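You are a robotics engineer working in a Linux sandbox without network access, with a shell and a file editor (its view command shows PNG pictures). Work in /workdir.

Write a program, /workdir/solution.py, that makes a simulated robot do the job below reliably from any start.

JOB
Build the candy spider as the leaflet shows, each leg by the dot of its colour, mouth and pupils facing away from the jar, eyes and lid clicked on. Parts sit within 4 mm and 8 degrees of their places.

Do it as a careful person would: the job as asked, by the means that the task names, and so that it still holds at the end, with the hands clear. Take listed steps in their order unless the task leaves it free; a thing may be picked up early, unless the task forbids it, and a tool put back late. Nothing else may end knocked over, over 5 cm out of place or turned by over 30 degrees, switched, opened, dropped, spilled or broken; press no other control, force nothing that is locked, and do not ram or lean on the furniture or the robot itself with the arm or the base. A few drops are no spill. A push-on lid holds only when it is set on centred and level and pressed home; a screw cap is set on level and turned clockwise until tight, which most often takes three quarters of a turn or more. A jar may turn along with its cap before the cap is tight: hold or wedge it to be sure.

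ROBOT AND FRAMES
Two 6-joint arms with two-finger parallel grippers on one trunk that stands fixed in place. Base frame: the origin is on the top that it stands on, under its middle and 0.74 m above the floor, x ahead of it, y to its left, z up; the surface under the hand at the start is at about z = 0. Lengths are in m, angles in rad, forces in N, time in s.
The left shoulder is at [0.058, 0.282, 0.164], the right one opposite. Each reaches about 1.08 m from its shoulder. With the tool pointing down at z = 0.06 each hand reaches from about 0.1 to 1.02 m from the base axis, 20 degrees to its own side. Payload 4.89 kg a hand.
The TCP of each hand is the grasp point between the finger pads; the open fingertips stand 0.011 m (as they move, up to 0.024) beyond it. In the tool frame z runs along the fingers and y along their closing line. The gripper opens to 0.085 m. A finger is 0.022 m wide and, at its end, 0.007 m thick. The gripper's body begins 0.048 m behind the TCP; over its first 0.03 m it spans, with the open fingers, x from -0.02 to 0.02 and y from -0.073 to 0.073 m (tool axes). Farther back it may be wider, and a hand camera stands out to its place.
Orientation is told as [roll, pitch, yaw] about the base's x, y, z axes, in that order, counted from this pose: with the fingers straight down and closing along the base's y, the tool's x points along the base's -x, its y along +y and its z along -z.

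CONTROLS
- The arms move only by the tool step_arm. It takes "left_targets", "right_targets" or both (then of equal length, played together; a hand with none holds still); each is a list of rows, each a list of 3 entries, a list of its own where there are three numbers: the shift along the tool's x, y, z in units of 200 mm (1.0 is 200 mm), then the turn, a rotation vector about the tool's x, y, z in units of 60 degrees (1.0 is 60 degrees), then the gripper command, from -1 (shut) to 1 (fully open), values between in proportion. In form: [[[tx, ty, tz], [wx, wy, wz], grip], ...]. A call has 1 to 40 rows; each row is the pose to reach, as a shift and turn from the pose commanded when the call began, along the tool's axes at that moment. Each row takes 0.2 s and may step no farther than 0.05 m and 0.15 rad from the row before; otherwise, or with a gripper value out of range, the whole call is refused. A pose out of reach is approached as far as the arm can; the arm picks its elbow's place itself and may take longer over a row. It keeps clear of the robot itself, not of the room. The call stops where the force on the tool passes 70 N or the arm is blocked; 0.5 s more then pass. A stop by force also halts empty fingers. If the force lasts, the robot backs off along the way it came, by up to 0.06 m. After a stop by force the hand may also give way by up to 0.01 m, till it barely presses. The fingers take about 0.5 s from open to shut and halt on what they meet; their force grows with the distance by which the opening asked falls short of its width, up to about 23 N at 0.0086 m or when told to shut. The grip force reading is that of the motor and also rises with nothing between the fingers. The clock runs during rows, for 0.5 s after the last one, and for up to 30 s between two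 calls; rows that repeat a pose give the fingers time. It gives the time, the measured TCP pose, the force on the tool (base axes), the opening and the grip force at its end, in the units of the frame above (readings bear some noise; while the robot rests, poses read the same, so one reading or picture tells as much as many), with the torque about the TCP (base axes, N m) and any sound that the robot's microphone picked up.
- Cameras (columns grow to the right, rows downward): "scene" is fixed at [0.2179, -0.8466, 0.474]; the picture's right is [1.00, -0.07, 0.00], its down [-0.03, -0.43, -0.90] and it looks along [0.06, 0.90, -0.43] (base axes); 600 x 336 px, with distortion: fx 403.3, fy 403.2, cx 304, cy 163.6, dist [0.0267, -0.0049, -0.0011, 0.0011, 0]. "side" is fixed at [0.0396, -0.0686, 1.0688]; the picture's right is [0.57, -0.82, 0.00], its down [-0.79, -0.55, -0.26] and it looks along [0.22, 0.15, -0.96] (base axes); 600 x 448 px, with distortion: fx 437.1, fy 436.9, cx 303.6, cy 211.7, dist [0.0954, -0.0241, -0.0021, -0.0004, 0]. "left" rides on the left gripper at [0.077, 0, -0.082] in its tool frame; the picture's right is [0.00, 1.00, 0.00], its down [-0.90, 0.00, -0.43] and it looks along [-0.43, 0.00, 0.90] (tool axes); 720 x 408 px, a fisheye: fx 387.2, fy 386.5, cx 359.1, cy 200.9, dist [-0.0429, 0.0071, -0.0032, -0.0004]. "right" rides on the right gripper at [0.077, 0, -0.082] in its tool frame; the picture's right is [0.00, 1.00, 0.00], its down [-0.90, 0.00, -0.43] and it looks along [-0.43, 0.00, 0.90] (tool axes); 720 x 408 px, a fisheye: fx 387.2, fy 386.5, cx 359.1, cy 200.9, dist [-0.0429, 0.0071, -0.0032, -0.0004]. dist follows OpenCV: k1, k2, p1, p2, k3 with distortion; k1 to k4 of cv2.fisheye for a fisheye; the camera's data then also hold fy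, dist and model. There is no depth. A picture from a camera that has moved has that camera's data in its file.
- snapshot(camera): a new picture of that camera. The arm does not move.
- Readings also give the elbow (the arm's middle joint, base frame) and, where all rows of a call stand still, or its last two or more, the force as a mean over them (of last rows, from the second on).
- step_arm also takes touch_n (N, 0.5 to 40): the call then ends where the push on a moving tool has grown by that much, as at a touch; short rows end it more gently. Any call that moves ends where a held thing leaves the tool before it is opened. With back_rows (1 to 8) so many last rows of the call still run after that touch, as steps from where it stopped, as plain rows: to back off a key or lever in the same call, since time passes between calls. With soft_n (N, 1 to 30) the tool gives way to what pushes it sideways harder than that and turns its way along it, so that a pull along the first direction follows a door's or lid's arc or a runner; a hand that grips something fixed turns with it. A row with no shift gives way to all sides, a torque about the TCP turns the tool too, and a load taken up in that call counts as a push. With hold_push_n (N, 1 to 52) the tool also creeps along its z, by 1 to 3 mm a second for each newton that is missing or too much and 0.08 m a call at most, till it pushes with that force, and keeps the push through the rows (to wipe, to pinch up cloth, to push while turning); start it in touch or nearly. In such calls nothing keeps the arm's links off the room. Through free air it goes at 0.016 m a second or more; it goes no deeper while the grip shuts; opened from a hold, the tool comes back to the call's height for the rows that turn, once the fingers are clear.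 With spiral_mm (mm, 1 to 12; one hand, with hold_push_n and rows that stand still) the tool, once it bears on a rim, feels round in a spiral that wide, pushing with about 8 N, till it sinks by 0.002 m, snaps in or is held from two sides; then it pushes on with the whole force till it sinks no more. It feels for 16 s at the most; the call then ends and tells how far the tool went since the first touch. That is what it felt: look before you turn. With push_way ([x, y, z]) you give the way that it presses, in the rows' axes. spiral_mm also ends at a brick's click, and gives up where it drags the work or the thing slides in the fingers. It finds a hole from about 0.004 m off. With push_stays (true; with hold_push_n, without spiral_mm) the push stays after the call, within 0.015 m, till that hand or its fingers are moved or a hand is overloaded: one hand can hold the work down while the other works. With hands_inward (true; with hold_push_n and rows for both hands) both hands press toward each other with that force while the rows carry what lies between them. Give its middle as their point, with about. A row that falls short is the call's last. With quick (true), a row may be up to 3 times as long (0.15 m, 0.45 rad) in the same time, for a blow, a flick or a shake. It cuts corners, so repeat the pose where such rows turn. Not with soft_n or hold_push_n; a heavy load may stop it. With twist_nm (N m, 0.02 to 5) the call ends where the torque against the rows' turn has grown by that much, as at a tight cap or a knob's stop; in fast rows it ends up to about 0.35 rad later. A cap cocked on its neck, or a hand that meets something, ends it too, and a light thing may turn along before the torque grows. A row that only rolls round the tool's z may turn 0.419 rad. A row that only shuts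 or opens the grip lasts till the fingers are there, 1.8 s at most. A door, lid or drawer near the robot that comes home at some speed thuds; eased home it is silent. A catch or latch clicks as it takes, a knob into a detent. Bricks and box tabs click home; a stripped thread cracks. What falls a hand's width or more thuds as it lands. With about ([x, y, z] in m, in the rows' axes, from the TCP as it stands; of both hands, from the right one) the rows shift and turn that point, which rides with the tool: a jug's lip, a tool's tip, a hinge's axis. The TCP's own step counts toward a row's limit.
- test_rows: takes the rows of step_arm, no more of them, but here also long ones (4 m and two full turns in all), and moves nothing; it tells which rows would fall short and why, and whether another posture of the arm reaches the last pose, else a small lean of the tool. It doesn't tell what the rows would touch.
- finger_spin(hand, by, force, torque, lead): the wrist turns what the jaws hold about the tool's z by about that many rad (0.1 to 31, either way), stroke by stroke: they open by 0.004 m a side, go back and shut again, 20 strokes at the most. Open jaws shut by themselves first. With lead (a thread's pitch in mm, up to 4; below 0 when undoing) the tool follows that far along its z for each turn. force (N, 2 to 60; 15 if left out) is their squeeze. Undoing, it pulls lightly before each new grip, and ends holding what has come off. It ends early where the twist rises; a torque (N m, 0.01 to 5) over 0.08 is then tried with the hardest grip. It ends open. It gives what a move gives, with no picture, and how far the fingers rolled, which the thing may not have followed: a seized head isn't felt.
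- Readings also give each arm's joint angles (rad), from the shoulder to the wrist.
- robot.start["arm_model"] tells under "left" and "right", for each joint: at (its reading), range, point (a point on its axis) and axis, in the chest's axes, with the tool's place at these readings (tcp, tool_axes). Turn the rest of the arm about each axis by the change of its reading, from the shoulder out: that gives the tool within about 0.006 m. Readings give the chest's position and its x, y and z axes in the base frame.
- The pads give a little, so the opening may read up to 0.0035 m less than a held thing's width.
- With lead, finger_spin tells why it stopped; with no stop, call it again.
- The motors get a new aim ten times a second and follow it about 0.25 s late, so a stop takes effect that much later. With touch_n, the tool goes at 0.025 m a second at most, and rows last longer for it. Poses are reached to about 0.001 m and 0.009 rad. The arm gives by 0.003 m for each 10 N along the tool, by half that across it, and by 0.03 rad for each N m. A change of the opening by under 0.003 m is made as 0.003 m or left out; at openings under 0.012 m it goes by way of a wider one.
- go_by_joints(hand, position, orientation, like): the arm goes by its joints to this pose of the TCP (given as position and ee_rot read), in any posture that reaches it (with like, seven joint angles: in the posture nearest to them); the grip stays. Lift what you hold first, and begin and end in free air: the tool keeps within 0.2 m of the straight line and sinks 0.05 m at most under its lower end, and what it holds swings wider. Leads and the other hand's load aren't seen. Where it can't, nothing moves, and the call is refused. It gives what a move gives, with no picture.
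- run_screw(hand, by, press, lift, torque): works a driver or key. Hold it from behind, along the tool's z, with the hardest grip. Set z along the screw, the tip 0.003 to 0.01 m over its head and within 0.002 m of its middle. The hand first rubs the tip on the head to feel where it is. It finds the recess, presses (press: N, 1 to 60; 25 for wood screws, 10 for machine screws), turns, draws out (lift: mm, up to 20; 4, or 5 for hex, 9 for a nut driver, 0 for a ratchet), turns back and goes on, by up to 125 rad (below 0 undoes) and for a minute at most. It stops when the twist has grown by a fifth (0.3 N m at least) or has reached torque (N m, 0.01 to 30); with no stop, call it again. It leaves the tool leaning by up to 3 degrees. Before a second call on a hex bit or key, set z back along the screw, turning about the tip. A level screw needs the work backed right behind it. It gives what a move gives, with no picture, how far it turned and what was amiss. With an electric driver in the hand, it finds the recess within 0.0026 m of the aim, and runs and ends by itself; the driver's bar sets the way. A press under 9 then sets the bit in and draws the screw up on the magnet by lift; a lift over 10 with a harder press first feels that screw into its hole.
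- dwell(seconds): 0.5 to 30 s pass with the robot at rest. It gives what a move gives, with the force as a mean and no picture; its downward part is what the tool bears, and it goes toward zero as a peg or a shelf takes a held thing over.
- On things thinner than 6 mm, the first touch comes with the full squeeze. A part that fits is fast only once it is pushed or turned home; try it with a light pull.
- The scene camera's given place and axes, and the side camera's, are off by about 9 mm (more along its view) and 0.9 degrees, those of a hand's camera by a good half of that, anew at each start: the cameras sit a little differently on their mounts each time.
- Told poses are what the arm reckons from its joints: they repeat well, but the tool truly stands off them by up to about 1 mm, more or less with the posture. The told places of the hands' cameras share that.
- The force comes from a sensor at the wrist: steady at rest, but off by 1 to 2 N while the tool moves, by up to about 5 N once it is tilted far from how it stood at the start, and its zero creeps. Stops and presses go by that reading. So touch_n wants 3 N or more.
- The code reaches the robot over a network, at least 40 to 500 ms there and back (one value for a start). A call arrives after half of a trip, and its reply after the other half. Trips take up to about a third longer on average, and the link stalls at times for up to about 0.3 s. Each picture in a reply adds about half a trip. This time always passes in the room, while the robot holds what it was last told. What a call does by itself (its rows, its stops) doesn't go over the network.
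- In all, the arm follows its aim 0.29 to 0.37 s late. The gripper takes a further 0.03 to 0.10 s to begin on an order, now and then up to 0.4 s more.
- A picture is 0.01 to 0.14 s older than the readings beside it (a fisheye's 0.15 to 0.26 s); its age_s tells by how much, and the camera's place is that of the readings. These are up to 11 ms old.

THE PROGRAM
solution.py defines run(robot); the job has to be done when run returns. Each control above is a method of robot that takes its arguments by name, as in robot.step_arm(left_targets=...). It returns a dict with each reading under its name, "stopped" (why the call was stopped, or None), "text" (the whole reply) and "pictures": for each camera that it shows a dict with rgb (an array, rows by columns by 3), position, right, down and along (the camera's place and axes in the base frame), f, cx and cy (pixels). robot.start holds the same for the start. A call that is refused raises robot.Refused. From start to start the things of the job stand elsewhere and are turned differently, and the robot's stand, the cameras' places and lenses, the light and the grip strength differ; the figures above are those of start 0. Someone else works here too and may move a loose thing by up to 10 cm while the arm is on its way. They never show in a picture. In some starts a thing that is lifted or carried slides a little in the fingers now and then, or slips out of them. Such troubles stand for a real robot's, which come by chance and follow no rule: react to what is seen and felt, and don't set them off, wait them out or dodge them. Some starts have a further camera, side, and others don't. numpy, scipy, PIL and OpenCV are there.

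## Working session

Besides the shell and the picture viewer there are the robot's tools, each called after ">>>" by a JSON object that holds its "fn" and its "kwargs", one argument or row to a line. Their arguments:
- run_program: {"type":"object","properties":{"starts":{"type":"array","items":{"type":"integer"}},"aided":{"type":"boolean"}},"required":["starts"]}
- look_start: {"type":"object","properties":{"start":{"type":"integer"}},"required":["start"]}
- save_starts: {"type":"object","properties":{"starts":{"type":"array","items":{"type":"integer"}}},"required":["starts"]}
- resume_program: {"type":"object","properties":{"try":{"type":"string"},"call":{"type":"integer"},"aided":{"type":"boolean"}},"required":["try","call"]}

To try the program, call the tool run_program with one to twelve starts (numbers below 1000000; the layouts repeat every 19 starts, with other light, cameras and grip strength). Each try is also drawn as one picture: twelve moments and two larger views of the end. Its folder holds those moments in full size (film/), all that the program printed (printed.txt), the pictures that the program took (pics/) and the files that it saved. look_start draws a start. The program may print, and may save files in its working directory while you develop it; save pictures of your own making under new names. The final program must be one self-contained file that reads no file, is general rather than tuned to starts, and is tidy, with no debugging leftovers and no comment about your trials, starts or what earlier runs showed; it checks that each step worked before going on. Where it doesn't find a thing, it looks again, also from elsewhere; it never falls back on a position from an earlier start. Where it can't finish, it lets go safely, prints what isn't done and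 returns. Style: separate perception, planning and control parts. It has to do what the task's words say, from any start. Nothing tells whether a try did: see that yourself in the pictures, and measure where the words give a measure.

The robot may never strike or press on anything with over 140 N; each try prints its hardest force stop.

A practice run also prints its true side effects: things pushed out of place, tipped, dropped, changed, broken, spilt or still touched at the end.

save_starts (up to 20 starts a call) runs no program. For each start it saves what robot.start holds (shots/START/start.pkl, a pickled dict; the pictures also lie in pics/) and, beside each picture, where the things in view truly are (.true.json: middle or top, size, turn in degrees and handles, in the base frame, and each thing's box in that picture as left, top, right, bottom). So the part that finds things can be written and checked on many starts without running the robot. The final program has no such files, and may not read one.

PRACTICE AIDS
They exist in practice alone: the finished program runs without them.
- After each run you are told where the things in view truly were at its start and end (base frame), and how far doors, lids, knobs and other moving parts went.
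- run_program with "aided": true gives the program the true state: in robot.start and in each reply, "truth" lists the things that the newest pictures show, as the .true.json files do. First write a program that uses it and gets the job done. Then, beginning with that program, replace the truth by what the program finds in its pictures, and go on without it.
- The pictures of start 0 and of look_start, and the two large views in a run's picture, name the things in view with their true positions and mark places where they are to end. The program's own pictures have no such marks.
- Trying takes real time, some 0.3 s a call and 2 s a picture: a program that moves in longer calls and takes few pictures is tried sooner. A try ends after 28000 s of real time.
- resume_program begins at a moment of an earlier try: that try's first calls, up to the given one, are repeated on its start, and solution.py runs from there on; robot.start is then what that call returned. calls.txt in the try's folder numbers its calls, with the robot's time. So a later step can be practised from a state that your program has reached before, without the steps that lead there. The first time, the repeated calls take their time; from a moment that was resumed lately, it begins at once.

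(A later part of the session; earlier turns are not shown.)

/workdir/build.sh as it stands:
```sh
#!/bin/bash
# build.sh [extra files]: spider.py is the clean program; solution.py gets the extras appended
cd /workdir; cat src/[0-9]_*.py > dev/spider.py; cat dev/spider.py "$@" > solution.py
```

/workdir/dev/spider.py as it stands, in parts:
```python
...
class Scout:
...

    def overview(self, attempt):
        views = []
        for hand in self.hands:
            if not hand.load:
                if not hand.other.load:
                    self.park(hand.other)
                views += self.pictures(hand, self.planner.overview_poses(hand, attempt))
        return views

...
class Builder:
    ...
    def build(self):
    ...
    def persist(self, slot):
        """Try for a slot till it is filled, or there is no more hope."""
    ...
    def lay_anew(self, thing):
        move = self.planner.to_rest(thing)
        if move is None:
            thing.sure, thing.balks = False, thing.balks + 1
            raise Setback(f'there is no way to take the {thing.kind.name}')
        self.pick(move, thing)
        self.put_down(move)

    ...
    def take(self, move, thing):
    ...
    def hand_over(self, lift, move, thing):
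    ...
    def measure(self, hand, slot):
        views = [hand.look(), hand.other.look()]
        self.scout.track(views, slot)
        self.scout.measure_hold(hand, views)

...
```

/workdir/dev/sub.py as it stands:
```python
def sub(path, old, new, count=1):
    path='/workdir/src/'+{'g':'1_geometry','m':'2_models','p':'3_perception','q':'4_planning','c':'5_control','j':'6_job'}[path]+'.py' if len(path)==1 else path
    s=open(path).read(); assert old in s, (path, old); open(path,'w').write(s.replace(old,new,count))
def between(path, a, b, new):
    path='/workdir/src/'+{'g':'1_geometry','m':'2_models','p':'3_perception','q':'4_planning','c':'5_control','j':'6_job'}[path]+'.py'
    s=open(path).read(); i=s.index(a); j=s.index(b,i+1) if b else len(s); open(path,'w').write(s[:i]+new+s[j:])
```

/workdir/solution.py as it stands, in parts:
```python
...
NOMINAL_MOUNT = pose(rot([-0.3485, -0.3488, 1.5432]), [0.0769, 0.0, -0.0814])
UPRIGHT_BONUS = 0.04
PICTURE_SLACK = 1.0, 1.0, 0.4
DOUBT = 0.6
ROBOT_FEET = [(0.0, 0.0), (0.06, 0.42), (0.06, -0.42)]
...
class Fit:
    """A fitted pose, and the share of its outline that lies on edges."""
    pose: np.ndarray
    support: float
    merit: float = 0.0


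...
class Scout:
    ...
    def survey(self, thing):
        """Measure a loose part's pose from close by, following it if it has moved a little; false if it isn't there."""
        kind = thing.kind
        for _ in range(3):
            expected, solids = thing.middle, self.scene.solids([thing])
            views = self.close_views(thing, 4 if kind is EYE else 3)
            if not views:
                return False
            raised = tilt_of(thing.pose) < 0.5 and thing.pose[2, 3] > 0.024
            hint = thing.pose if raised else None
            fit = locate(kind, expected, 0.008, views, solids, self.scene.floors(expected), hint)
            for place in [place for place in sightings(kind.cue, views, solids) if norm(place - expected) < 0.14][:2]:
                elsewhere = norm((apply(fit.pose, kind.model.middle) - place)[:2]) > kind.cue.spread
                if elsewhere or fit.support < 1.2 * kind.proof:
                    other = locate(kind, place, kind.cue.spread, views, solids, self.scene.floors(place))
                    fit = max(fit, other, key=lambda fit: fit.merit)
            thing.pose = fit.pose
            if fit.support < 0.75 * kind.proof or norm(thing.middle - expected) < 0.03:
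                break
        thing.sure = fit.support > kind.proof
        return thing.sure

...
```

```bash
cd /workdir && ./py - <<'EOF'
from sub import *
sub('p','UPRIGHT_BONUS = 0.04\n','UPRIGHT_BONUS = 0.04\nLEAST_MERIT = 0.45\n')
sub('p','''    """A fitted pose, and the share of its outline that lies on edges."""''','''    """A fitted pose, the share of its outline that lies on edges, and a merit that counts its colours too."""''')
sub('j','thing.sure = fit.support > kind.proof\n','thing.sure = fit.support > kind.proof and fit.merit > LEAST_MERIT\n')
EOF
./build.sh; python -m py_compile solution.py; grep -c "" solution.py; grep -n "#" solution.py | grep -v "^.*# ---"; grep -n "print(\|open(\|truth\|import" solution.py; sed -n '/^# The job/,$p' solution.py | sed -n '/^class Builder/,$p'
```

```text
2053
18:# Geometry: poses are 4 x 4 matrices, in m and rad
104:# Models of the kit and the gripper: convex pieces of one colour each, drawn in mm
371:# Perception
987:# Planning
1451:# Control
1616:# The job
7:import functools
8:import itertools
9:from dataclasses import dataclass, field, replace
11:import cv2
12:import numpy as np
13:from scipy.optimize import least_squares
14:from scipy.spatial import ConvexHull, cKDTree
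15:from scipy.spatial.transform import Rotation
1398:    def is_open(self, thing, spot, azimuth):
1413:                if goal_tilt < 0.5 or self.is_open(thing, spot, azimuth):
1842:                print(f'first look: {setback}')
1855:                print(f'{slot.name}: {setback}')
2046:                print(f'{hand.side} hand: {setback}')
2049:            print(f"Not done: {', '.join(undone) or 'the whole spider'}.")
class Builder:
    """Fills the spider's slots one by one, and checks each."""

    def __init__(self, robot):
        self.hands = left, right = [Hand(robot, side) for side in SIDES]
        left.other, right.other = right, left
        self.scene = Scene()
        self.planner = Planner(self.scene, self.hands)
        self.scout = Scout(self.scene, self.planner, self.hands)
        self.slots, self.setback = [], None

    def build(self):
        for _ in range(3):
            try:
                self.slots = leaflet_steps(self.scout.body, self.scout.first_look())
                break
            except Setback as setback:
                print(f'first look: {setback}')
        for slot in self.slots:
            if slot.base.thing:
                self.persist(slot)
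        self.finish()

    def persist(self, slot):
        """Try for a slot till it is filled, or there is no more hope."""
        for _ in range(ATTEMPTS):
            try:
                self.recover()
                self.fill(slot)
            except Setback as setback:
                print(f'{slot.name}: {setback}')
                self.setback = setback
            if slot.thing or isinstance(self.setback, Missing):
                return

    def fill(self, slot):
        """Put a part into a slot, or else lay one so that it can go there next time."""
        if slot.kind is JAR or not slot.kind.stands:
            self.centre_body()
        thing = self.scout.find(slot.kind, slot.pose[:3, 3])
        move = self.planner.to_seat(thing, slot)
        if move:
            self.pick(move, thing)
        else:
            lift, move = self.planner.handover(thing, slot)
            if move is None:
                self.lay_anew(thing)
                return
            self.pick(lift, thing)
            self.hand_over(lift, move, thing)
        clicks = sum(hand.clicks for hand in self.hands)
        seat = inv(slot.base.thing.pose) @ move.goal
        self.insert(move.hand, slot, seat)
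        self.inspect(move.hand, slot, thing)
        if slot.kind.clicks:
            self.click_on(move.hand, thing, clicks)
        slot.thing, thing.base, thing.pose = thing, slot.base.thing, slot.pose

    def lay_anew(self, thing):
        move = self.planner.to_rest(thing)
        if move is None:
            thing.sure, thing.balks = False, thing.balks + 1
            raise Setback(f'there is no way to take the {thing.kind.name}')
        self.pick(move, thing)
        self.put_down(move)

    def centre_body(self):
        """Slide the body back between the stands if it has been moved, so that the legs have room."""
        body, home = self.scout.body, shifted(self.scene.board, BODY_TOP * Z)
        move = self.planner.choose(body, [home], 0.3, home[:3, 3]) if gap(body.pose, home)[0] > 0.02 else None
        if move:
            self.take(move, body)
            move.hand.drag(home)
            self.scene.move(body, home)
            self.scout.find_body()

    def take(self, move, thing):
        thing.sure = False
        hand, tool = move.hand, thing.pose @ move.grip.tool
        self.planner.failed.append((hand, tool))
        self.scout.park(hand.other)
        self.scout.go(hand, shifted(tool, -APPROACH * tool[:3, 2]))
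        hand.set_opening(move.opening)
        self.scout.confirm(hand, thing)
        hand.grasp(thing, move.grip)

    def pick(self, move, thing):
        self.take(move, thing)
        move.hand.shift(Z * (thing.kind.stroke + 0.012))
        self.planner.failed.pop()

    def hand_over(self, lift, move, thing):
        giver, taker = lift.hand, move.hand
        self.scout.go(giver, lift.goal @ inv(giver.load.hold))
        taker.set_opening(move.opening)
        for _ in range(2):
            tool = thing.pose @ move.grip.tool
            self.scout.go(taker, shifted(tool, -APPROACH * tool[:3, 2]))
            self.scout.measure_hold(giver, [taker.look(), giver.look()])
        taker.grasp(thing, move.grip)
        giver.release()
        self.scout.park(giver)

    def put_down(self, move):
        """Set the held part on the board, by touch."""
        hand, thing = move.hand, move.hand.load.thing
        self.scout.go(hand, shifted(move.goal, APPROACH * Z) @ inv(hand.load.hold))
        hand.lower(move.goal[2, 3] - SET_DOWN - 0.004, 3.5)
        hand.release()
        if not thing.kind.stands and tilt_of(move.goal) < 1.3:
            hand.dropped = thing

    def insert(self, hand, slot, seat):
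        """Carry the held part to its seat, line it up by sight, lower it by touch and let go."""
        thing, base = hand.load.thing, slot.base.thing
        self.scout.go(hand, shifted(self.planner.hover(slot.kind, base.pose @ seat), 4 * MM * Z) @ inv(hand.load.hold))
        self.scout.pictures(hand.other, self.planner.observer_poses(hand), 1)
        for nudge in NUDGES:
            self.align(hand, slot, shifted(seat, base.pose[:3, :3].T @ (hand.tool[:3, :2] @ nudge * (X + Y))))
            hand.lower((base.pose @ seat)[2, 3] - 0.5 * MM, slot.kind.push)
            self.measure(hand, slot)
            distance, angle = misfit(thing, base.pose @ seat)
            proud = (thing.pose - base.pose @ seat)[2, 3]
            if proud < (4.5 if slot.kind.clicks else 3) * MM and distance < 6 * MM and angle < 0.12:
                hand.release()
                return
            hand.shift(Z * (self.planner.hover(slot.kind, base.pose @ seat) - thing.pose)[2, 3])
        raise Setback("the part doesn't go in")

    def align(self, hand, slot, seat):
        """Bring the held part to just above its seat."""
        thing = hand.load.thing
        for _ in range(4):
            self.measure(hand, slot)
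            goal = slot.base.thing.pose @ seat
            hover = self.planner.hover(slot.kind, goal)
            distance, angle = norm((thing.pose - hover)[:2, 3]), misfit(thing, hover)[1]
            if distance > 0.008 or angle > 0.1:
                grip = Grip(inv(hand.load.hold), hand.width)
                if not self.planner.can_handle(hand, thing, grip, goal, hand.width + RELEASE, 0):
                    raise Setback('the part has slid too far in the fingers')
                self.scout.go(hand, hover @ inv(hand.load.hold))
            hand.line_up(hover)
            if distance < 2 * MM and angle < 0.035:
                return

    def measure(self, hand, slot):
        views = [hand.look(), hand.other.look()]
        self.scout.track(views, slot)
        self.scout.measure_hold(hand, views)

    def inspect(self, hand, slot, thing):
        """Check that a part sits in its slot; an eye is seen from the front, for its pupil."""
        views = []
        if slot.kind is EYE:
            views = self.scout.close_views(thing, 3, lambda way: 1.4 * way @ (slot.pose[:3, 0] + Z))
        views = views or [hand.look(), hand.other.look()]
        self.scout.track(views, slot)
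        solids = self.scene.solids([thing])
        if slot.kind is EYE:
            fit = locate(EYE, thing.middle, 3 * MM, views, solids, [slot.pose[2, 3]], upright=True)
        else:
            fit = refit_seated(slot.kind, slot.pose, views, solids)
        thing.pose = fit.pose
        distance, angle = misfit(thing, slot.pose)
        if fit.support < 0.7 * slot.kind.proof or distance > 3.5 * MM or angle > slot.kind.leeway:
            raise Setback("the part doesn't sit in its place")

    def click_on(self, hand, thing, clicks):
        """Press a seated part home with the fingertips; clicks is how many had been heard before it was set on."""
        top = apply(thing.pose, thing.kind.model.outline[:, 2].max() * Z)
        for hand in (hand, hand.other):
            self.scout.park(hand.other)
            if any(self.scout.visit(hand, self.planner.pressing_poses(hand, thing, top))):
                hand.set_opening(0.0)
                for force in (24, 36):
                    hand.press(top[2], force)
                    if sum(hand.clicks for hand in self.hands) > clicks:
                        return
        raise Setback("the part doesn't click")

    def recover(self):
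        """After a setback: get the hands clear, put down what they hold, and find what has moved."""
        setback, self.setback = self.setback, None
        for hand in self.hands:
            if isinstance(setback, Mishap) and hand.tool[2, 3] < 0.2 and not hand.load:
                hand.shift(0.03 * Z, touch_n=15)
        for hand in self.hands:
            if hand.load:
                if not hand.other.load:
                    self.scout.park(hand.other)
                hand.shift(0.03 * Z, touch_n=15)
        if isinstance(setback, BodyLost):
            self.scout.find_body()
        for hand in self.hands:
            if hand.load:
                self.let_go(hand)
        for hand in self.hands:
            if hand.dropped:
                thing, hand.dropped = hand.dropped, None
                self.scout.follow_up(thing)

    def let_go(self, hand):
        """Put the held part down: in a free spot, or else on whatever is beneath it."""
        thing, move = hand.load.thing, self.planner.to_rest(hand.load.thing, hand)
        if move and self.planner.route(hand, shifted(move.goal, APPROACH * Z) @ inv(hand.load.hold)):
            self.put_down(move)
        else:
            hand.lower(thing.pose[2, 3] - thing.lowest, 3.5)
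            hand.release()
            hand.dropped = thing

    def finish(self):
        """Leave the hands empty and clear, and tell what isn't done."""
        for hand in self.hands:
            try:
                if hand.load:
                    hand.shift(0.03 * Z, touch_n=15)
                    self.let_go(hand)
                self.scout.park(hand)
            except Setback as setback:
                print(f'{hand.side} hand: {setback}')
        undone = [slot.name for slot in self.slots if slot.thing is None]
        if undone or not self.slots:
            print(f"Not done: {', '.join(undone) or 'the whole spider'}.")


def run(robot):
    Builder(robot).build()
```

```bash
cd /workdir && ./py - <<'EOF'
from sub import *
sub('j','''            if slot.base.thing:
                self.persist(slot)
''','''            self.persist(slot)
            if slot.thing is None:
                break
''')
sub('j','''    def build(self):
''','''    def build(self):
        """Take the leaflet's steps in their order, as far as they can be done."""
''')
sub('j','''    def lay_anew(self, thing):
''','''    def lay_anew(self, thing):
        """Move a part to a free spot, turned so that it is easier to take."""
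''')
sub('j','''    def take(self, move, thing):
''','''    def take(self, move, thing):
        """Go to a part, check that it is still there, and grasp it."""
''')
sub('j','''    def hand_over(self, lift, move, thing):
''','''    def hand_over(self, lift, move, thing):
        """Pass the held part to the other hand, which takes it as it has to go into its slot."""
''')
sub('j','''    def measure(self, hand, slot):
''','''    def measure(self, hand, slot):
        """Measure the spider and the held part with both cameras."""
''')
sub('j','''    def overview(self, attempt):
''','''    def overview(self, attempt):
        """Views of the whole table by the free hands, from other places at each attempt."""
''')
EOF
./build.sh; python -m py_compile solution.py; awk 'length>120' solution.py | wc -l; cmp solution.py dev/spider.py && cp solution.py /tmp/final_candidate_1.py; md5sum solution.py
```

```text
0
f5d75e1b758b809feffd277c977c0503  solution.py
```

>>> {"fn": "run_program", "kwargs": {
  "starts": [2001,2002,2003,2004,2005,2006,2007,2008,2009,2010,2011,2012]
}}

```text
start 2001: the program ran to its end; ended at 1244 s after 574 calls; force stops 0; side effects: none; picture: runs/030_start2001/film.png
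truly, at the start (base frame, m): spider body middle [0.369, -0.01, 0.017], turned -90.0 degrees; long spider leg middle [0.264, 0.22, 0.051], turned 90.0 degrees; short spider leg middle [0.264, -0.23, 0.044], turned -90.0 degrees; short spider leg middle [0.324, -0.23, 0.044], turned -90.0 degrees; long spider leg middle [0.324, 0.22, 0.051], turned 90.0 degrees; long spider leg middle [0.384, 0.22, 0.051], turned 90.0 degrees; short spider leg middle [0.384, -0.23, 0.044], turned -90.0 degrees; short spider leg middle [0.444, -0.23, 0.044], turned -90.0 degrees; long spider leg middle [0.444, 0.22, 0.051], turned 90.0 degrees; spider head middle [0.203, 0.345, 0.034], turned -54.0 degrees; globe jar middle [0.518, -0.314, 0.044], turned 123.0 degrees; googly eye middle [0.384, 0.32, 0.017], turned -134.0 degrees; googly eye middle [0.498, 0.249, 0.017], turned -107.0 degrees; cobweb lid middle [0.329, -0.419, 0.014], turned -177.0 degrees; candy spider leaflet middle [0.644, -0.01, 0.133], turned -90.0 degrees; spider board middle [0.374, -0.01, 0.014], turned -90.0 degrees
truly, at the end (base frame, m): spider body middle [0.367, -0.012, 0.017], turned -92.0 degrees; long spider leg middle [0.289, 0.043, 0.051], turned 139.0 degrees; short spider leg middle [0.333, 0.059, 0.044], turned 105.0 degrees; short spider leg middle [0.329, -0.08, 0.044], turned -109.0 degrees; long spider leg middle [0.415, -0.065, 0.051], turned -41.0 degrees; long spider leg middle [0.419, 0.039, 0.051], turned 37.0 degrees; short spider leg middle [0.372, -0.082, 0.044], turned -75.0 degrees; short spider leg middle [0.376, 0.058, 0.044], turned 71.0 degrees; long spider leg middle [0.287, -0.061, 0.051], turned -143.0 degrees; spider head middle [0.289, -0.009, 0.046], turned -91.0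 degrees; globe jar middle [0.431, -0.013, 0.05], turned -135.0 degrees; googly eye middle [0.286, 0.004, 0.083], turned -92.0 degrees; googly eye middle [0.286, -0.022, 0.083], turned -91.0 degrees; cobweb lid middle [0.431, -0.013, 0.087], turned 36.0 degrees
jar: the part doesn't go in

start 2002: the program ran to its end; ended at 1125 s after 423 calls; force stops 0; side effects: none; picture: runs/030_start2002/film.png
truly, at the start (base frame, m): spider body middle [0.368, -0.01, 0.017], turned -90.0 degrees; long spider leg middle [0.264, 0.22, 0.051], turned 90.0 degrees; short spider leg middle [0.264, -0.23, 0.044], turned -90.0 degrees; short spider leg middle [0.324, -0.23, 0.044], turned -90.0 degrees; long spider leg middle [0.324, 0.22, 0.051], turned 90.0 degrees; long spider leg middle [0.384, 0.22, 0.051], turned 90.0 degrees; short spider leg middle [0.384, -0.23, 0.044], turned -90.0 degrees; short spider leg middle [0.444, -0.23, 0.044], turned -90.0 degrees; long spider leg middle [0.444, 0.22, 0.051], turned 90.0 degrees; spider head middle [0.223, 0.354, 0.04], turned 61.0 degrees; globe jar middle [0.504, -0.349, 0.044], turned 130.0 degrees; googly eye middle [0.396, 0.412, 0.017], turned -23.0 degrees; googly eye middle [0.491, 0.328, 0.017], turned 132.0 degrees; cobweb lid middle [0.306, -0.429, 0.014], turned 55.0 degrees; candy spider leaflet middle [0.644, -0.01, 0.133], turned -90.0 degrees; spider board middle [0.374, -0.01, 0.014], turned -90.0 degrees
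truly, at the end (base frame, m): spider body middle [0.369, -0.01, 0.017], turned -90.0 degrees; long spider leg middle [0.29, 0.042, 0.051], turned 141.0 degrees; short spider leg middle [0.333, 0.06, 0.044], turned 107.0 degrees; short spider leg middle [0.333, -0.08, 0.044], turned -107.0 degrees; long spider leg middle [0.419, -0.062, 0.051], turned -39.0 degrees; long spider leg middle [0.419, 0.042, 0.051], turned 39.0 degrees; short spider leg middle [0.376, -0.08, 0.044], turned -73.0 degrees; short spider leg middle [0.376, 0.06, 0.044], turned 73.0 degrees; long spider leg middle [0.289, -0.062, 0.051], turned -141.0 degrees; spider head middle [0.29, -0.01, 0.046], turned -90.0 degrees; globe jar middle [0.433, -0.01, 0.05], turned 37.0 degrees; googly eye middle [0.287, 0.003, 0.083], turned -91.0 degrees; googly eye middle [0.287, -0.023, 0.083], turned -90.0 degrees; cobweb lid middle [0.433, -0.01, 0.087], turned 76.0 degrees

start 2003: the program ran to its end; ended at 1050 s after 440 calls; force stops 0; side effects: none; picture: runs/030_start2003/film.png
truly, at the start (base frame, m): spider body middle [0.368, -0.01, 0.017], turned -90.0 degrees; long spider leg middle [0.264, 0.22, 0.051], turned 90.0 degrees; short spider leg middle [0.264, -0.23, 0.044], turned -90.0 degrees; short spider leg middle [0.324, -0.23, 0.044], turned -90.0 degrees; long spider leg middle [0.324, 0.22, 0.051], turned 90.0 degrees; long spider leg middle [0.384, 0.22, 0.051], turned 90.0 degrees; short spider leg middle [0.384, -0.23, 0.044], turned -90.0 degrees; short spider leg middle [0.444, -0.23, 0.044], turned -90.0 degrees; long spider leg middle [0.444, 0.22, 0.051], turned 90.0 degrees; spider head middle [0.225, 0.395, 0.04], turned -137.0 degrees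; globe jar middle [0.483, -0.412, 0.044], turned 6.0 degrees; googly eye middle [0.412, 0.416, 0.017], turned -179.0 degrees; googly eye middle [0.493, 0.477, 0.011], turned -156.0 degrees; cobweb lid middle [0.284, -0.345, 0.014], turned -90.0 degrees; candy spider leaflet middle [0.646, -0.05, 0.133], turned -90.0 degrees; spider board middle [0.374, -0.01, 0.014], turned -90.0 degrees
truly, at the end (base frame, m): spider body middle [0.369, -0.01, 0.017], turned -90.0 degrees; long spider leg middle [0.29, 0.042, 0.051], turned 141.0 degrees; short spider leg middle [0.333, 0.06, 0.044], turned 107.0 degrees; short spider leg middle [0.333, -0.08, 0.044], turned -107.0 degrees; long spider leg middle [0.418, -0.062, 0.051], turned -39.0 degrees; long spider leg middle [0.419, 0.042, 0.051], turned 39.0 degrees; short spider leg middle [0.375, -0.08, 0.044], turned -73.0 degrees; short spider leg middle [0.375, 0.06, 0.044], turned 73.0 degrees; long spider leg middle [0.29, -0.063, 0.051], turned -141.0 degrees; spider head middle [0.29, -0.01, 0.046], turned -90.0 degrees; globe jar middle [0.432, -0.01, 0.05], turned -62.0 degrees; googly eye middle [0.287, -0.023, 0.083], turned -90.0 degrees; googly eye middle [0.287, 0.003, 0.083], turned -91.0 degrees; cobweb lid middle [0.432, -0.01, 0.086], turned -166.0 degrees

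start 2004: the program ran to its end; ended at 1020 s after 421 calls; force stops 0; side effects: none; picture: runs/030_start2004/film.png
truly, at the start (base frame, m): spider body middle [0.368, -0.01, 0.017], turned -90.0 degrees; long spider leg middle [0.264, 0.22, 0.051], turned 90.0 degrees; short spider leg middle [0.264, -0.23, 0.044], turned -90.0 degrees; short spider leg middle [0.324, -0.23, 0.044], turned -90.0 degrees; long spider leg middle [0.324, 0.22, 0.051], turned 90.0 degrees; long spider leg middle [0.384, 0.22, 0.051], turned 90.0 degrees; short spider leg middle [0.384, -0.23, 0.044], turned -90.0 degrees; short spider leg middle [0.444, -0.23, 0.044], turned -90.0 degrees; long spider leg middle [0.444, 0.22, 0.051], turned 90.0 degrees; spider head middle [0.245, 0.356, 0.04], turned -101.0 degrees; globe jar middle [0.467, -0.364, 0.044], turned -111.0 degrees; googly eye middle [0.417, 0.313, 0.017], turned 100.0 degrees; googly eye middle [0.502, 0.251, 0.017], turned 161.0 degrees; cobweb lid middle [0.291, -0.344, 0.014], turned 178.0 degrees; candy spider leaflet middle [0.644, -0.01, 0.133], turned -90.0 degrees; spider board middle [0.374, -0.01, 0.014], turned -90.0 degrees
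truly, at the end (base frame, m): spider body middle [0.369, -0.01, 0.017], turned -90.0 degrees; long spider leg middle [0.29, 0.042, 0.051], turned 141.0 degrees; short spider leg middle [0.332, 0.06, 0.044], turned 107.0 degrees; short spider leg middle [0.333, -0.08, 0.044], turned -107.0 degrees; long spider leg middle [0.419, -0.062, 0.051], turned -39.0 degrees; long spider leg middle [0.419, 0.042, 0.051], turned 39.0 degrees; short spider leg middle [0.375, -0.08, 0.044], turned -73.0 degrees; short spider leg middle [0.376, 0.06, 0.044], turned 73.0 degrees; long spider leg middle [0.29, -0.062, 0.051], turned -141.0 degrees; spider head middle [0.29, -0.01, 0.046], turned -90.0 degrees; globe jar middle [0.432, -0.01, 0.05], turned -9.0 degrees; googly eye middle [0.287, 0.003, 0.083], turned -91.0 degrees; googly eye middle [0.287, -0.023, 0.083], turned -90.0 degrees; cobweb lid middle [0.432, -0.01, 0.087], turned -106.0 degrees

start 2005: the program ran to its end; ended at 1057 s after 433 calls; force stops 0; side effects: none; picture: runs/030_start2005/film.png
truly, at the start (base frame, m): spider body middle [0.318, -0.06, 0.017], turned -90.0 degrees; long spider leg middle [0.214, 0.17, 0.051], turned 90.0 degrees; short spider leg middle [0.214, -0.28, 0.044], turned -90.0 degrees; short spider leg middle [0.274, -0.28, 0.044], turned -90.0 degrees; long spider leg middle [0.274, 0.17, 0.051], turned 90.0 degrees; long spider leg middle [0.334, 0.17, 0.051], turned 90.0 degrees; short spider leg middle [0.334, -0.28, 0.044], turned -90.0 degrees; short spider leg middle [0.394, -0.28, 0.044], turned -90.0 degrees; long spider leg middle [0.394, 0.17, 0.051], turned 90.0 degrees; spider head middle [0.229, 0.268, 0.04], turned -38.0 degrees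; globe jar middle [0.378, -0.377, 0.044], turned -109.0 degrees; googly eye middle [0.301, 0.304, 0.017], turned 111.0 degrees; googly eye middle [0.438, 0.333, 0.017], turned -18.0 degrees; cobweb lid middle [0.25, -0.419, 0.014], turned -112.0 degrees; candy spider leaflet middle [0.594, -0.06, 0.133], turned -90.0 degrees; spider board middle [0.324, -0.06, 0.014], turned -90.0 degrees
truly, at the end (base frame, m): spider body middle [0.319, -0.06, 0.017], turned -90.0 degrees; long spider leg middle [0.239, -0.008, 0.051], turned 141.0 degrees; short spider leg middle [0.283, 0.01, 0.044], turned 107.0 degrees; short spider leg middle [0.283, -0.13, 0.044], turned -107.0 degrees; long spider leg middle [0.369, -0.112, 0.051], turned -39.0 degrees; long spider leg middle [0.369, -0.008, 0.051], turned 39.0 degrees; short spider leg middle [0.326, -0.13, 0.044], turned -73.0 degrees; short spider leg middle [0.326, 0.01, 0.044], turned 73.0 degrees; long spider leg middle [0.239, -0.112, 0.051], turned -141.0 degrees; spider head middle [0.24, -0.06, 0.046], turned -90.0 degrees; globe jar middle [0.382, -0.06, 0.05], turned -98.0 degrees; googly eye middle [0.237, -0.073, 0.083], turned -91.0 degrees; googly eye middle [0.237, -0.047, 0.083], turned -90.0 degrees; cobweb lid middle [0.382, -0.06, 0.087], turned 13.0 degrees
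purple leg at 141 degrees: the purple leg left the fingers

start 2006: the program ran to its end; ended at 1047 s after 404 calls; force stops 0; side effects: none; picture: runs/030_start2006/film.png
truly, at the start (base frame, m): spider body middle [0.319, -0.06, 0.017], turned -90.0 degrees; long spider leg middle [0.214, 0.17, 0.051], turned 90.0 degrees; short spider leg middle [0.214, -0.28, 0.044], turned -90.0 degrees; short spider leg middle [0.274, -0.28, 0.044], turned -90.0 degrees; long spider leg middle [0.274, 0.17, 0.051], turned 90.0 degrees; long spider leg middle [0.334, 0.17, 0.051], turned 90.0 degrees; short spider leg middle [0.334, -0.28, 0.044], turned -90.0 degrees; short spider leg middle [0.394, -0.28, 0.044], turned -90.0 degrees; long spider leg middle [0.394, 0.17, 0.051], turned 90.0 degrees; spider head middle [0.183, 0.32, 0.04], turned 165.0 degrees; globe jar middle [0.308, -0.557, 0.03], turned 33.0 degrees; googly eye middle [0.325, 0.325, 0.017], turned -170.0 degrees; googly eye middle [0.408, 0.328, 0.017], turned 143.0 degrees; cobweb lid middle [0.265, -0.382, 0.014], turned -17.0 degrees; candy spider leaflet middle [0.597, -0.088, 0.133], turned -90.0 degrees
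truly, at the end (base frame, m): spider body middle [0.319, -0.06, 0.017], turned -90.0 degrees; long spider leg middle [0.24, -0.112, 0.051], turned -141.0 degrees; short spider leg middle [0.283, 0.01, 0.044], turned 107.0 degrees; short spider leg middle [0.283, -0.13, 0.044], turned -107.0 degrees; long spider leg middle [0.24, -0.008, 0.051], turned 141.0 degrees; long spider leg middle [0.369, -0.008, 0.051], turned 39.0 degrees; short spider leg middle [0.325, -0.13, 0.044], turned -73.0 degrees; short spider leg middle [0.326, 0.01, 0.044], turned 73.0 degrees; long spider leg middle [0.369, -0.112, 0.051], turned -39.0 degrees; spider head middle [0.24, -0.06, 0.046], turned -89.0 degrees; globe jar middle [0.383, -0.06, 0.05], turned 134.0 degrees; googly eye middle [0.237, -0.073, 0.083], turned -90.0 degrees; googly eye middle [0.237, -0.047, 0.083], turned -89.0 degrees; cobweb lid middle [0.383, -0.06, 0.086], turned 100.0 degrees

start 2007: the program ran to its end; ended at 951 s after 403 calls; force stops 0; side effects: none; picture: runs/030_start2007/film.png
truly, at the start (base frame, m): spider body middle [0.319, -0.11, 0.017], turned -90.0 degrees; long spider leg middle [0.214, 0.12, 0.051], turned 90.0 degrees; short spider leg middle [0.214, -0.33, 0.044], turned -90.0 degrees; short spider leg middle [0.274, -0.33, 0.044], turned -90.0 degrees; long spider leg middle [0.274, 0.12, 0.051], turned 90.0 degrees; long spider leg middle [0.334, 0.12, 0.051], turned 90.0 degrees; short spider leg middle [0.334, -0.33, 0.044], turned -90.0 degrees; short spider leg middle [0.394, -0.33, 0.044], turned -90.0 degrees; long spider leg middle [0.394, 0.12, 0.051], turned 90.0 degrees; spider head middle [0.097, 0.155, 0.034], turned -65.0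 degrees; globe jar middle [0.431, -0.509, 0.044], turned 172.0 degrees; googly eye middle [0.332, 0.206, 0.017], turned 30.0 degrees; googly eye middle [0.37, 0.26, 0.017], turned -179.0 degrees; cobweb lid middle [0.275, -0.481, 0.014], turned 32.0 degrees; candy spider leaflet middle [0.594, -0.11, 0.133], turned -90.0 degrees; spider board middle [0.324, -0.11, 0.014], turned -90.0 degrees
truly, at the end (base frame, m): spider body middle [0.319, -0.11, 0.017], turned -90.0 degrees; long spider leg middle [0.24, -0.057, 0.051], turned 141.0 degrees; short spider leg middle [0.283, -0.04, 0.044], turned 107.0 degrees; short spider leg middle [0.283, -0.18, 0.044], turned -107.0 degrees; long spider leg middle [0.368, -0.162, 0.051], turned -39.0 degrees; long spider leg middle [0.369, -0.058, 0.051], turned 39.0 degrees; short spider leg middle [0.325, -0.179, 0.044], turned -73.0 degrees; short spider leg middle [0.325, -0.04, 0.044], turned 73.0 degrees; long spider leg middle [0.24, -0.162, 0.051], turned -141.0 degrees; spider head middle [0.24, -0.11, 0.046], turned -90.0 degrees; globe jar middle [0.382, -0.11, 0.05], turned 83.0 degrees; googly eye middle [0.237, -0.122, 0.083], turned -90.0 degrees; googly eye middle [0.237, -0.097, 0.083], turned -91.0 degrees; cobweb lid middle [0.382, -0.11, 0.087], turned 16.0 degrees

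start 2008: the program ran to its end; ended at 1098 s after 418 calls; force stops 0; side effects: none; picture: runs/030_start2008/film.png
truly, at the start (base frame, m): spider body middle [0.369, -0.11, 0.017], turned -90.0 degrees; long spider leg middle [0.264, 0.12, 0.051], turned 90.0 degrees; short spider leg middle [0.264, -0.33, 0.044], turned -90.0 degrees; short spider leg middle [0.324, -0.33, 0.044], turned -90.0 degrees; long spider leg middle [0.324, 0.12, 0.051], turned 90.0 degrees; long spider leg middle [0.384, 0.12, 0.051], turned 90.0 degrees; short spider leg middle [0.384, -0.33, 0.044], turned -90.0 degrees; short spider leg middle [0.444, -0.33, 0.044], turned -90.0 degrees; long spider leg middle [0.444, 0.12, 0.051], turned 90.0 degrees; spider head middle [0.222, 0.243, 0.04], turned 162.0 degrees; globe jar middle [0.487, -0.487, 0.044], turned 149.0 degrees; googly eye middle [0.387, 0.225, 0.017], turned 165.0 degrees; googly eye middle [0.444, 0.382, 0.011], turned -170.0 degrees; cobweb lid middle [0.288, -0.495, 0.014], turned 5.0 degrees; candy spider leaflet middle [0.644, -0.11, 0.133], turned -90.0 degrees; spider board middle [0.374, -0.11, 0.014], turned -90.0 degrees
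truly, at the end (base frame, m): spider body middle [0.369, -0.11, 0.017], turned -90.0 degrees; long spider leg middle [0.29, -0.058, 0.051], turned 141.0 degrees; short spider leg middle [0.333, -0.04, 0.044], turned 107.0 degrees; short spider leg middle [0.333, -0.179, 0.044], turned -107.0 degrees; long spider leg middle [0.418, -0.162, 0.051], turned -39.0 degrees; long spider leg middle [0.418, -0.057, 0.051], turned 39.0 degrees; short spider leg middle [0.376, -0.18, 0.044], turned -73.0 degrees; short spider leg middle [0.375, -0.04, 0.044], turned 73.0 degrees; long spider leg middle [0.29, -0.162, 0.051], turned -141.0 degrees; spider head middle [0.29, -0.11, 0.046], turned -90.0 degrees; globe jar middle [0.433, -0.11, 0.05], turned -17.0 degrees; googly eye middle [0.287, -0.123, 0.083], turned -90.0 degrees; googly eye middle [0.287, -0.097, 0.083], turned -90.0 degrees; cobweb lid middle [0.432, -0.11, 0.087], turned -70.0 degrees

start 2009: the program ran to its end; ended at 1332 s after 451 calls; force stops 0; side effects: none; picture: runs/030_start2009/film.png
truly, at the start (base frame, m): spider body middle [0.318, -0.06, 0.017], turned -90.0 degrees; long spider leg middle [0.214, 0.17, 0.051], turned 90.0 degrees; short spider leg middle [0.214, -0.28, 0.044], turned -90.0 degrees; short spider leg middle [0.274, -0.28, 0.044], turned -90.0 degrees; long spider leg middle [0.274, 0.17, 0.051], turned 90.0 degrees; long spider leg middle [0.334, 0.17, 0.051], turned 90.0 degrees; short spider leg middle [0.334, -0.28, 0.044], turned -90.0 degrees; short spider leg middle [0.394, -0.28, 0.044], turned -90.0 degrees; long spider leg middle [0.394, 0.17, 0.051], turned 90.0 degrees; spider head middle [0.153, 0.248, 0.034], turned 66.0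 degrees; globe jar middle [0.446, -0.434, 0.044], turned 149.0 degrees; googly eye middle [0.328, 0.418, 0.011], turned 68.0 degrees; googly eye middle [0.45, 0.285, 0.017], turned 77.0 degrees; cobweb lid middle [0.281, -0.418, 0.014], turned -70.0 degrees; candy spider leaflet middle [0.596, -0.104, 0.133], turned -90.0 degrees; spider board middle [0.324, -0.06, 0.014], turned -90.0 degrees
truly, at the end (base frame, m): spider body middle [0.319, -0.06, 0.017], turned -90.0 degrees; long spider leg middle [0.24, -0.112, 0.051], turned -141.0 degrees; short spider leg middle [0.283, 0.01, 0.044], turned 107.0 degrees; short spider leg middle [0.283, -0.13, 0.044], turned -107.0 degrees; long spider leg middle [0.239, -0.008, 0.051], turned 141.0 degrees; long spider leg middle [0.368, -0.008, 0.051], turned 39.0 degrees; short spider leg middle [0.325, -0.13, 0.044], turned -73.0 degrees; short spider leg middle [0.325, 0.01, 0.044], turned 73.0 degrees; long spider leg middle [0.369, -0.112, 0.051], turned -39.0 degrees; spider head middle [0.24, -0.06, 0.046], turned -91.0 degrees; globe jar middle [0.383, -0.06, 0.05], turned -40.0 degrees; googly eye middle [0.237, -0.047, 0.083], turned -90.0 degrees; googly eye middle [0.237, -0.073, 0.083], turned -92.0 degrees; cobweb lid middle [0.383, -0.06, 0.087], turned -48.0 degrees

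start 2010: the program ran to its end; ended at 929 s after 406 calls; force stops 0; side effects: none; picture: runs/030_start2010/film.png
truly, at the start (base frame, m): spider body middle [0.368, -0.01, 0.017], turned -90.0 degrees; long spider leg middle [0.264, 0.22, 0.051], turned 90.0 degrees; short spider leg middle [0.264, -0.23, 0.044], turned -90.0 degrees; short spider leg middle [0.324, -0.23, 0.044], turned -90.0 degrees; long spider leg middle [0.324, 0.22, 0.051], turned 90.0 degrees; long spider leg middle [0.384, 0.22, 0.051], turned 90.0 degrees; short spider leg middle [0.384, -0.23, 0.044], turned -90.0 degrees; short spider leg middle [0.444, -0.23, 0.044], turned -90.0 degrees; long spider leg middle [0.444, 0.22, 0.051], turned 90.0 degrees; spider head middle [0.175, 0.281, 0.034], turned 92.0 degrees; globe jar middle [0.448, -0.382, 0.044], turned -36.0 degrees; googly eye middle [0.355, 0.298, 0.017], turned 19.0 degrees; googly eye middle [0.511, 0.27, 0.017], turned -159.0 degrees; cobweb lid middle [0.301, -0.445, 0.013], turned -176.0 degrees; candy spider leaflet middle [0.644, -0.01, 0.133], turned -90.0 degrees; spider board middle [0.374, -0.01, 0.014], turned -90.0 degrees
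truly, at the end (base frame, m): spider body middle [0.369, -0.01, 0.017], turned -90.0 degrees; long spider leg middle [0.289, 0.042, 0.051], turned 141.0 degrees; short spider leg middle [0.333, 0.06, 0.044], turned 107.0 degrees; short spider leg middle [0.333, -0.08, 0.044], turned -107.0 degrees; long spider leg middle [0.419, -0.062, 0.051], turned -39.0 degrees; long spider leg middle [0.418, 0.043, 0.051], turned 39.0 degrees; short spider leg middle [0.375, -0.08, 0.044], turned -73.0 degrees; short spider leg middle [0.376, 0.06, 0.044], turned 73.0 degrees; long spider leg middle [0.29, -0.062, 0.051], turned -141.0 degrees; spider head middle [0.29, -0.01, 0.046], turned -90.0 degrees; globe jar middle [0.432, -0.01, 0.05], turned 169.0 degrees; googly eye middle [0.287, -0.023, 0.083], turned -90.0 degrees; googly eye middle [0.287, 0.003, 0.083], turned -89.0 degrees; cobweb lid middle [0.432, -0.01, 0.087], turned -105.0 degrees

start 2011: the program ran to its end; ended at 1137 s after 420 calls; force stops 0; side effects: none; picture: runs/030_start2011/film.png
truly, at the start (base frame, m): spider body middle [0.318, -0.01, 0.017], turned -90.0 degrees; long spider leg middle [0.214, 0.22, 0.051], turned 90.0 degrees; short spider leg middle [0.214, -0.23, 0.044], turned -90.0 degrees; short spider leg middle [0.274, -0.23, 0.044], turned -90.0 degrees; long spider leg middle [0.274, 0.22, 0.051], turned 90.0 degrees; long spider leg middle [0.334, 0.22, 0.051], turned 90.0 degrees; short spider leg middle [0.334, -0.23, 0.044], turned -90.0 degrees; short spider leg middle [0.394, -0.23, 0.044], turned -90.0 degrees; long spider leg middle [0.394, 0.22, 0.051], turned 90.0 degrees; spider head middle [0.056, 0.231, 0.034], turned -9.0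 degrees; globe jar middle [0.448, -0.248, 0.044], turned -9.0 degrees; googly eye middle [0.301, 0.431, 0.011], turned 50.0 degrees; googly eye middle [0.405, 0.393, 0.017], turned -14.0 degrees; cobweb lid middle [0.26, -0.314, 0.014], turned -81.0 degrees; candy spider leaflet middle [0.594, -0.01, 0.133], turned -90.0 degrees; spider board middle [0.324, -0.01, 0.014], turned -90.0 degrees
truly, at the end (base frame, m): spider body middle [0.319, -0.01, 0.017], turned -90.0 degrees; long spider leg middle [0.24, 0.042, 0.051], turned 141.0 degrees; short spider leg middle [0.283, 0.06, 0.044], turned 107.0 degrees; short spider leg middle [0.283, -0.08, 0.044], turned -107.0 degrees; long spider leg middle [0.369, -0.062, 0.051], turned -39.0 degrees; long spider leg middle [0.369, 0.042, 0.051], turned 39.0 degrees; short spider leg middle [0.325, -0.08, 0.044], turned -73.0 degrees; short spider leg middle [0.325, 0.06, 0.044], turned 73.0 degrees; long spider leg middle [0.24, -0.063, 0.051], turned -141.0 degrees; spider head middle [0.24, -0.01, 0.046], turned -90.0 degrees; globe jar middle [0.382, -0.01, 0.05], turned -126.0 degrees; googly eye middle [0.237, 0.003, 0.083], turned -91.0 degrees; googly eye middle [0.237, -0.023, 0.083], turned -89.0 degrees; cobweb lid middle [0.383, -0.01, 0.087], turned -82.0 degrees

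start 2012: the program ran to its end; ended at 1181 s after 453 calls; force stops 0; side effects: none; picture: runs/030_start2012/film.png
truly, at the start (base frame, m): spider body middle [0.368, -0.06, 0.017], turned -90.0 degrees; long spider leg middle [0.264, 0.17, 0.051], turned 90.0 degrees; short spider leg middle [0.264, -0.28, 0.044], turned -90.0 degrees; short spider leg middle [0.324, -0.28, 0.044], turned -90.0 degrees; long spider leg middle [0.324, 0.17, 0.051], turned 90.0 degrees; long spider leg middle [0.384, 0.17, 0.051], turned 90.0 degrees; short spider leg middle [0.384, -0.28, 0.044], turned -90.0 degrees; short spider leg middle [0.444, -0.28, 0.044], turned -90.0 degrees; long spider leg middle [0.444, 0.17, 0.051], turned 90.0 degrees; spider head middle [0.283, 0.353, 0.04], turned 119.0 degrees; globe jar middle [0.452, -0.382, 0.044], turned 146.0 degrees; googly eye middle [0.401, 0.327, 0.017], turned 144.0 degrees; googly eye middle [0.458, 0.277, 0.017], turned -95.0 degrees; cobweb lid middle [0.329, -0.384, 0.014], turned -84.0 degrees; candy spider leaflet middle [0.646, 0.015, 0.133], turned -90.0 degrees; spider board middle [0.374, -0.06, 0.014], turned -90.0 degrees
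truly, at the end (base frame, m): spider body middle [0.368, -0.06, 0.017], turned -90.0 degrees; long spider leg middle [0.29, -0.007, 0.051], turned 141.0 degrees; short spider leg middle [0.332, 0.01, 0.044], turned 107.0 degrees; short spider leg middle [0.333, -0.13, 0.044], turned -107.0 degrees; long spider leg middle [0.419, -0.112, 0.051], turned -39.0 degrees; long spider leg middle [0.419, -0.008, 0.051], turned 39.0 degrees; short spider leg middle [0.375, -0.13, 0.044], turned -73.0 degrees; short spider leg middle [0.376, 0.01, 0.044], turned 73.0 degrees; long spider leg middle [0.289, -0.112, 0.051], turned -141.0 degrees; spider head middle [0.29, -0.06, 0.046], turned -89.0 degrees; globe jar middle [0.432, -0.06, 0.05], turned -1.0 degrees; googly eye middle [0.287, -0.047, 0.083], turned -90.0 degrees; googly eye middle [0.287, -0.073, 0.083], turned -89.0 degrees; cobweb lid middle [0.433, -0.06, 0.087], turned -75.0 degrees
jar: the part doesn't sit in its place
```

```bash
cd /workdir && md5sum solution.py /tmp/final_candidate_1.py && wc -l solution.py && ls runs | tail -14 && for s in 2001 2005 2012; do echo "== $s"; cat runs/030_start$s/printed.txt; done
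```

```text
f5d75e1b758b809feffd277c977c0503  solution.py
f5d75e1b758b809feffd277c977c0503  /tmp/final_candidate_1.py
2060 solution.py
029_start137
029_start138
030_start2001
030_start2002
030_start2003
030_start2004
030_start2005
030_start2006
030_start2007
030_start2008
030_start2009
030_start2010
030_start2011
030_start2012
== 2001
jar: the part doesn't go in
== 2005
purple leg at 141 degrees: the purple leg left the fingers
== 2012
jar: the part doesn't sit in its place
```

```bash
cd /workdir && ls runs/030_start2001 runs/030_start2001/pics | head -150; sed -n 1,70p runs/030_start2001/calls.txt | cut -c1-260
```

```text
runs/030_start2001:
calls.txt
film
film.png
pics
printed.txt
solution.py

runs/030_start2001/pics:
000_left.json
000_left.png
000_right.json
000_right.png
000_scene.json
000_scene.png
000_side.json
000_side.png
004_left.json
004_left.png
006_left.json
006_left.png
009_left.json
009_left.png
011_left.json
011_left.png
015_right.json
015_right.png
018_right.json
018_right.png
020_right.json
020_right.png
023_right.json
023_right.png
026_right.json
026_right.png
028_right.json
028_right.png
031_right.json
031_right.png
033_right.json
033_right.png
036_right.json
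036_right.png
038_right.json
038_right.png
042_right.json
042_right.png
044_right.json
044_right.png
048_left.json
048_left.png
051_left.json
051_left.png
053_left.json
053_left.png
056_left.json
056_left.png
058_left.json
058_left.png
061_left.json
061_left.png
065_left.json
065_left.png
067_left.json
067_left.png
071_right.json
071_right.png
074_right.json
074_right.png
078_right.json
078_right.png
082_right.json
082_right.png
089_left.json
089_left.png
090_right.json
090_right.png
091_left.json
091_left.png
095_right.json
095_right.png
096_left.json
096_left.png
099_right.json
099_right.png
100_left.json
100_left.png
103_right.json
103_right.png
104_left.json
104_left.png
109_right.json
109_right.png
110_left.json
110_left.png
112_right.json
112_right.png
113_left.json
113_left.png
116_right.json
116_right.png
117_left.json
117_left.png
122_right.json
122_right.png
123_left.json
123_left.png
125_right.json
125_right.png
126_left.json
126_left.png
129_right.json
129_right.png
130_left.json
130_left.png
133_right.json
133_right.png
134_left.json
134_left.png
138_right.json
138_right.png
139_left.json
139_left.png
143_right.json
143_right.png
144_left.json
144_left.png
146_right.json
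146_right.png
147_left.json
147_left.png
151_right.json
151_right.png
152_left.json
152_left.png
154_right.json
154_right.png
155_left.json
155_left.png
158_right.json
158_right.png
159_left.json
159_left.png
162_right.json
162_right.png
163_left.json
163_left.png
167_right.json
167_right.png
168_left.json
1 3.6 s step_arm
2 6.6 s step_arm
3 6.8 s snapshot
4 10.3 s step_arm
5 10.5 s snapshot
6 13.8 s step_arm
7 14.0 s snapshot
8 17.9 s step_arm
9 18.1 s snapshot
10 20.4 s step_arm
11 22.8 s step_arm
12 22.9 s snapshot
13 26.5 s step_arm
14 26.6 s snapshot
15 29.9 s step_arm
16 30.1 s snapshot
17 34.0 s step_arm
18 34.2 s snapshot
19 49.5 s step_arm
20 49.6 s snapshot
21 52.6 s step_arm
22 52.8 s snapshot
23 55.1 s step_arm
24 55.2 s snapshot
25 57.8 s step_arm
26 57.9 s snapshot
27 63.1 s step_arm
28 63.3 s snapshot
29 66.0 s step_arm
30 66.2 s snapshot
31 72.0 s step_arm
32 73.6 s step_arm
33 73.8 s snapshot
34 76.1 s step_arm
35 76.3 s snapshot
36 83.4 s step_arm
37 87.9 s step_arm
38 88.1 s snapshot
39 91.0 s step_arm
40 91.2 s snapshot
41 93.5 s step_arm
42 93.7 s snapshot
43 96.2 s step_arm
44 96.4 s snapshot
45 100.6 s step_arm
46 100.7 s snapshot
47 103.1 s step_arm
48 103.2 s snapshot
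49 109.4 s step_arm
50 111.0 s step_arm
51 111.2 s snapshot
52 113.9 s step_arm
53 114.1 s snapshot
54 133.9 s step_arm
55 137.4 s step_arm
56 137.6 s snapshot
57 143.6 s step_arm
58 143.8 s snapshot
59 151.5 s step_arm
60 154.5 s step_arm
61 154.7 s snapshot
62 163.1 s step_arm
63 164.3 s step_arm
64 164.5 s snapshot
65 167.6 s step_arm
66 169.0 s step_arm
67 170.9 s step_arm
68 179.7 s step_arm
69 186.8 s step_arm
70 187.0 s snapshot
```

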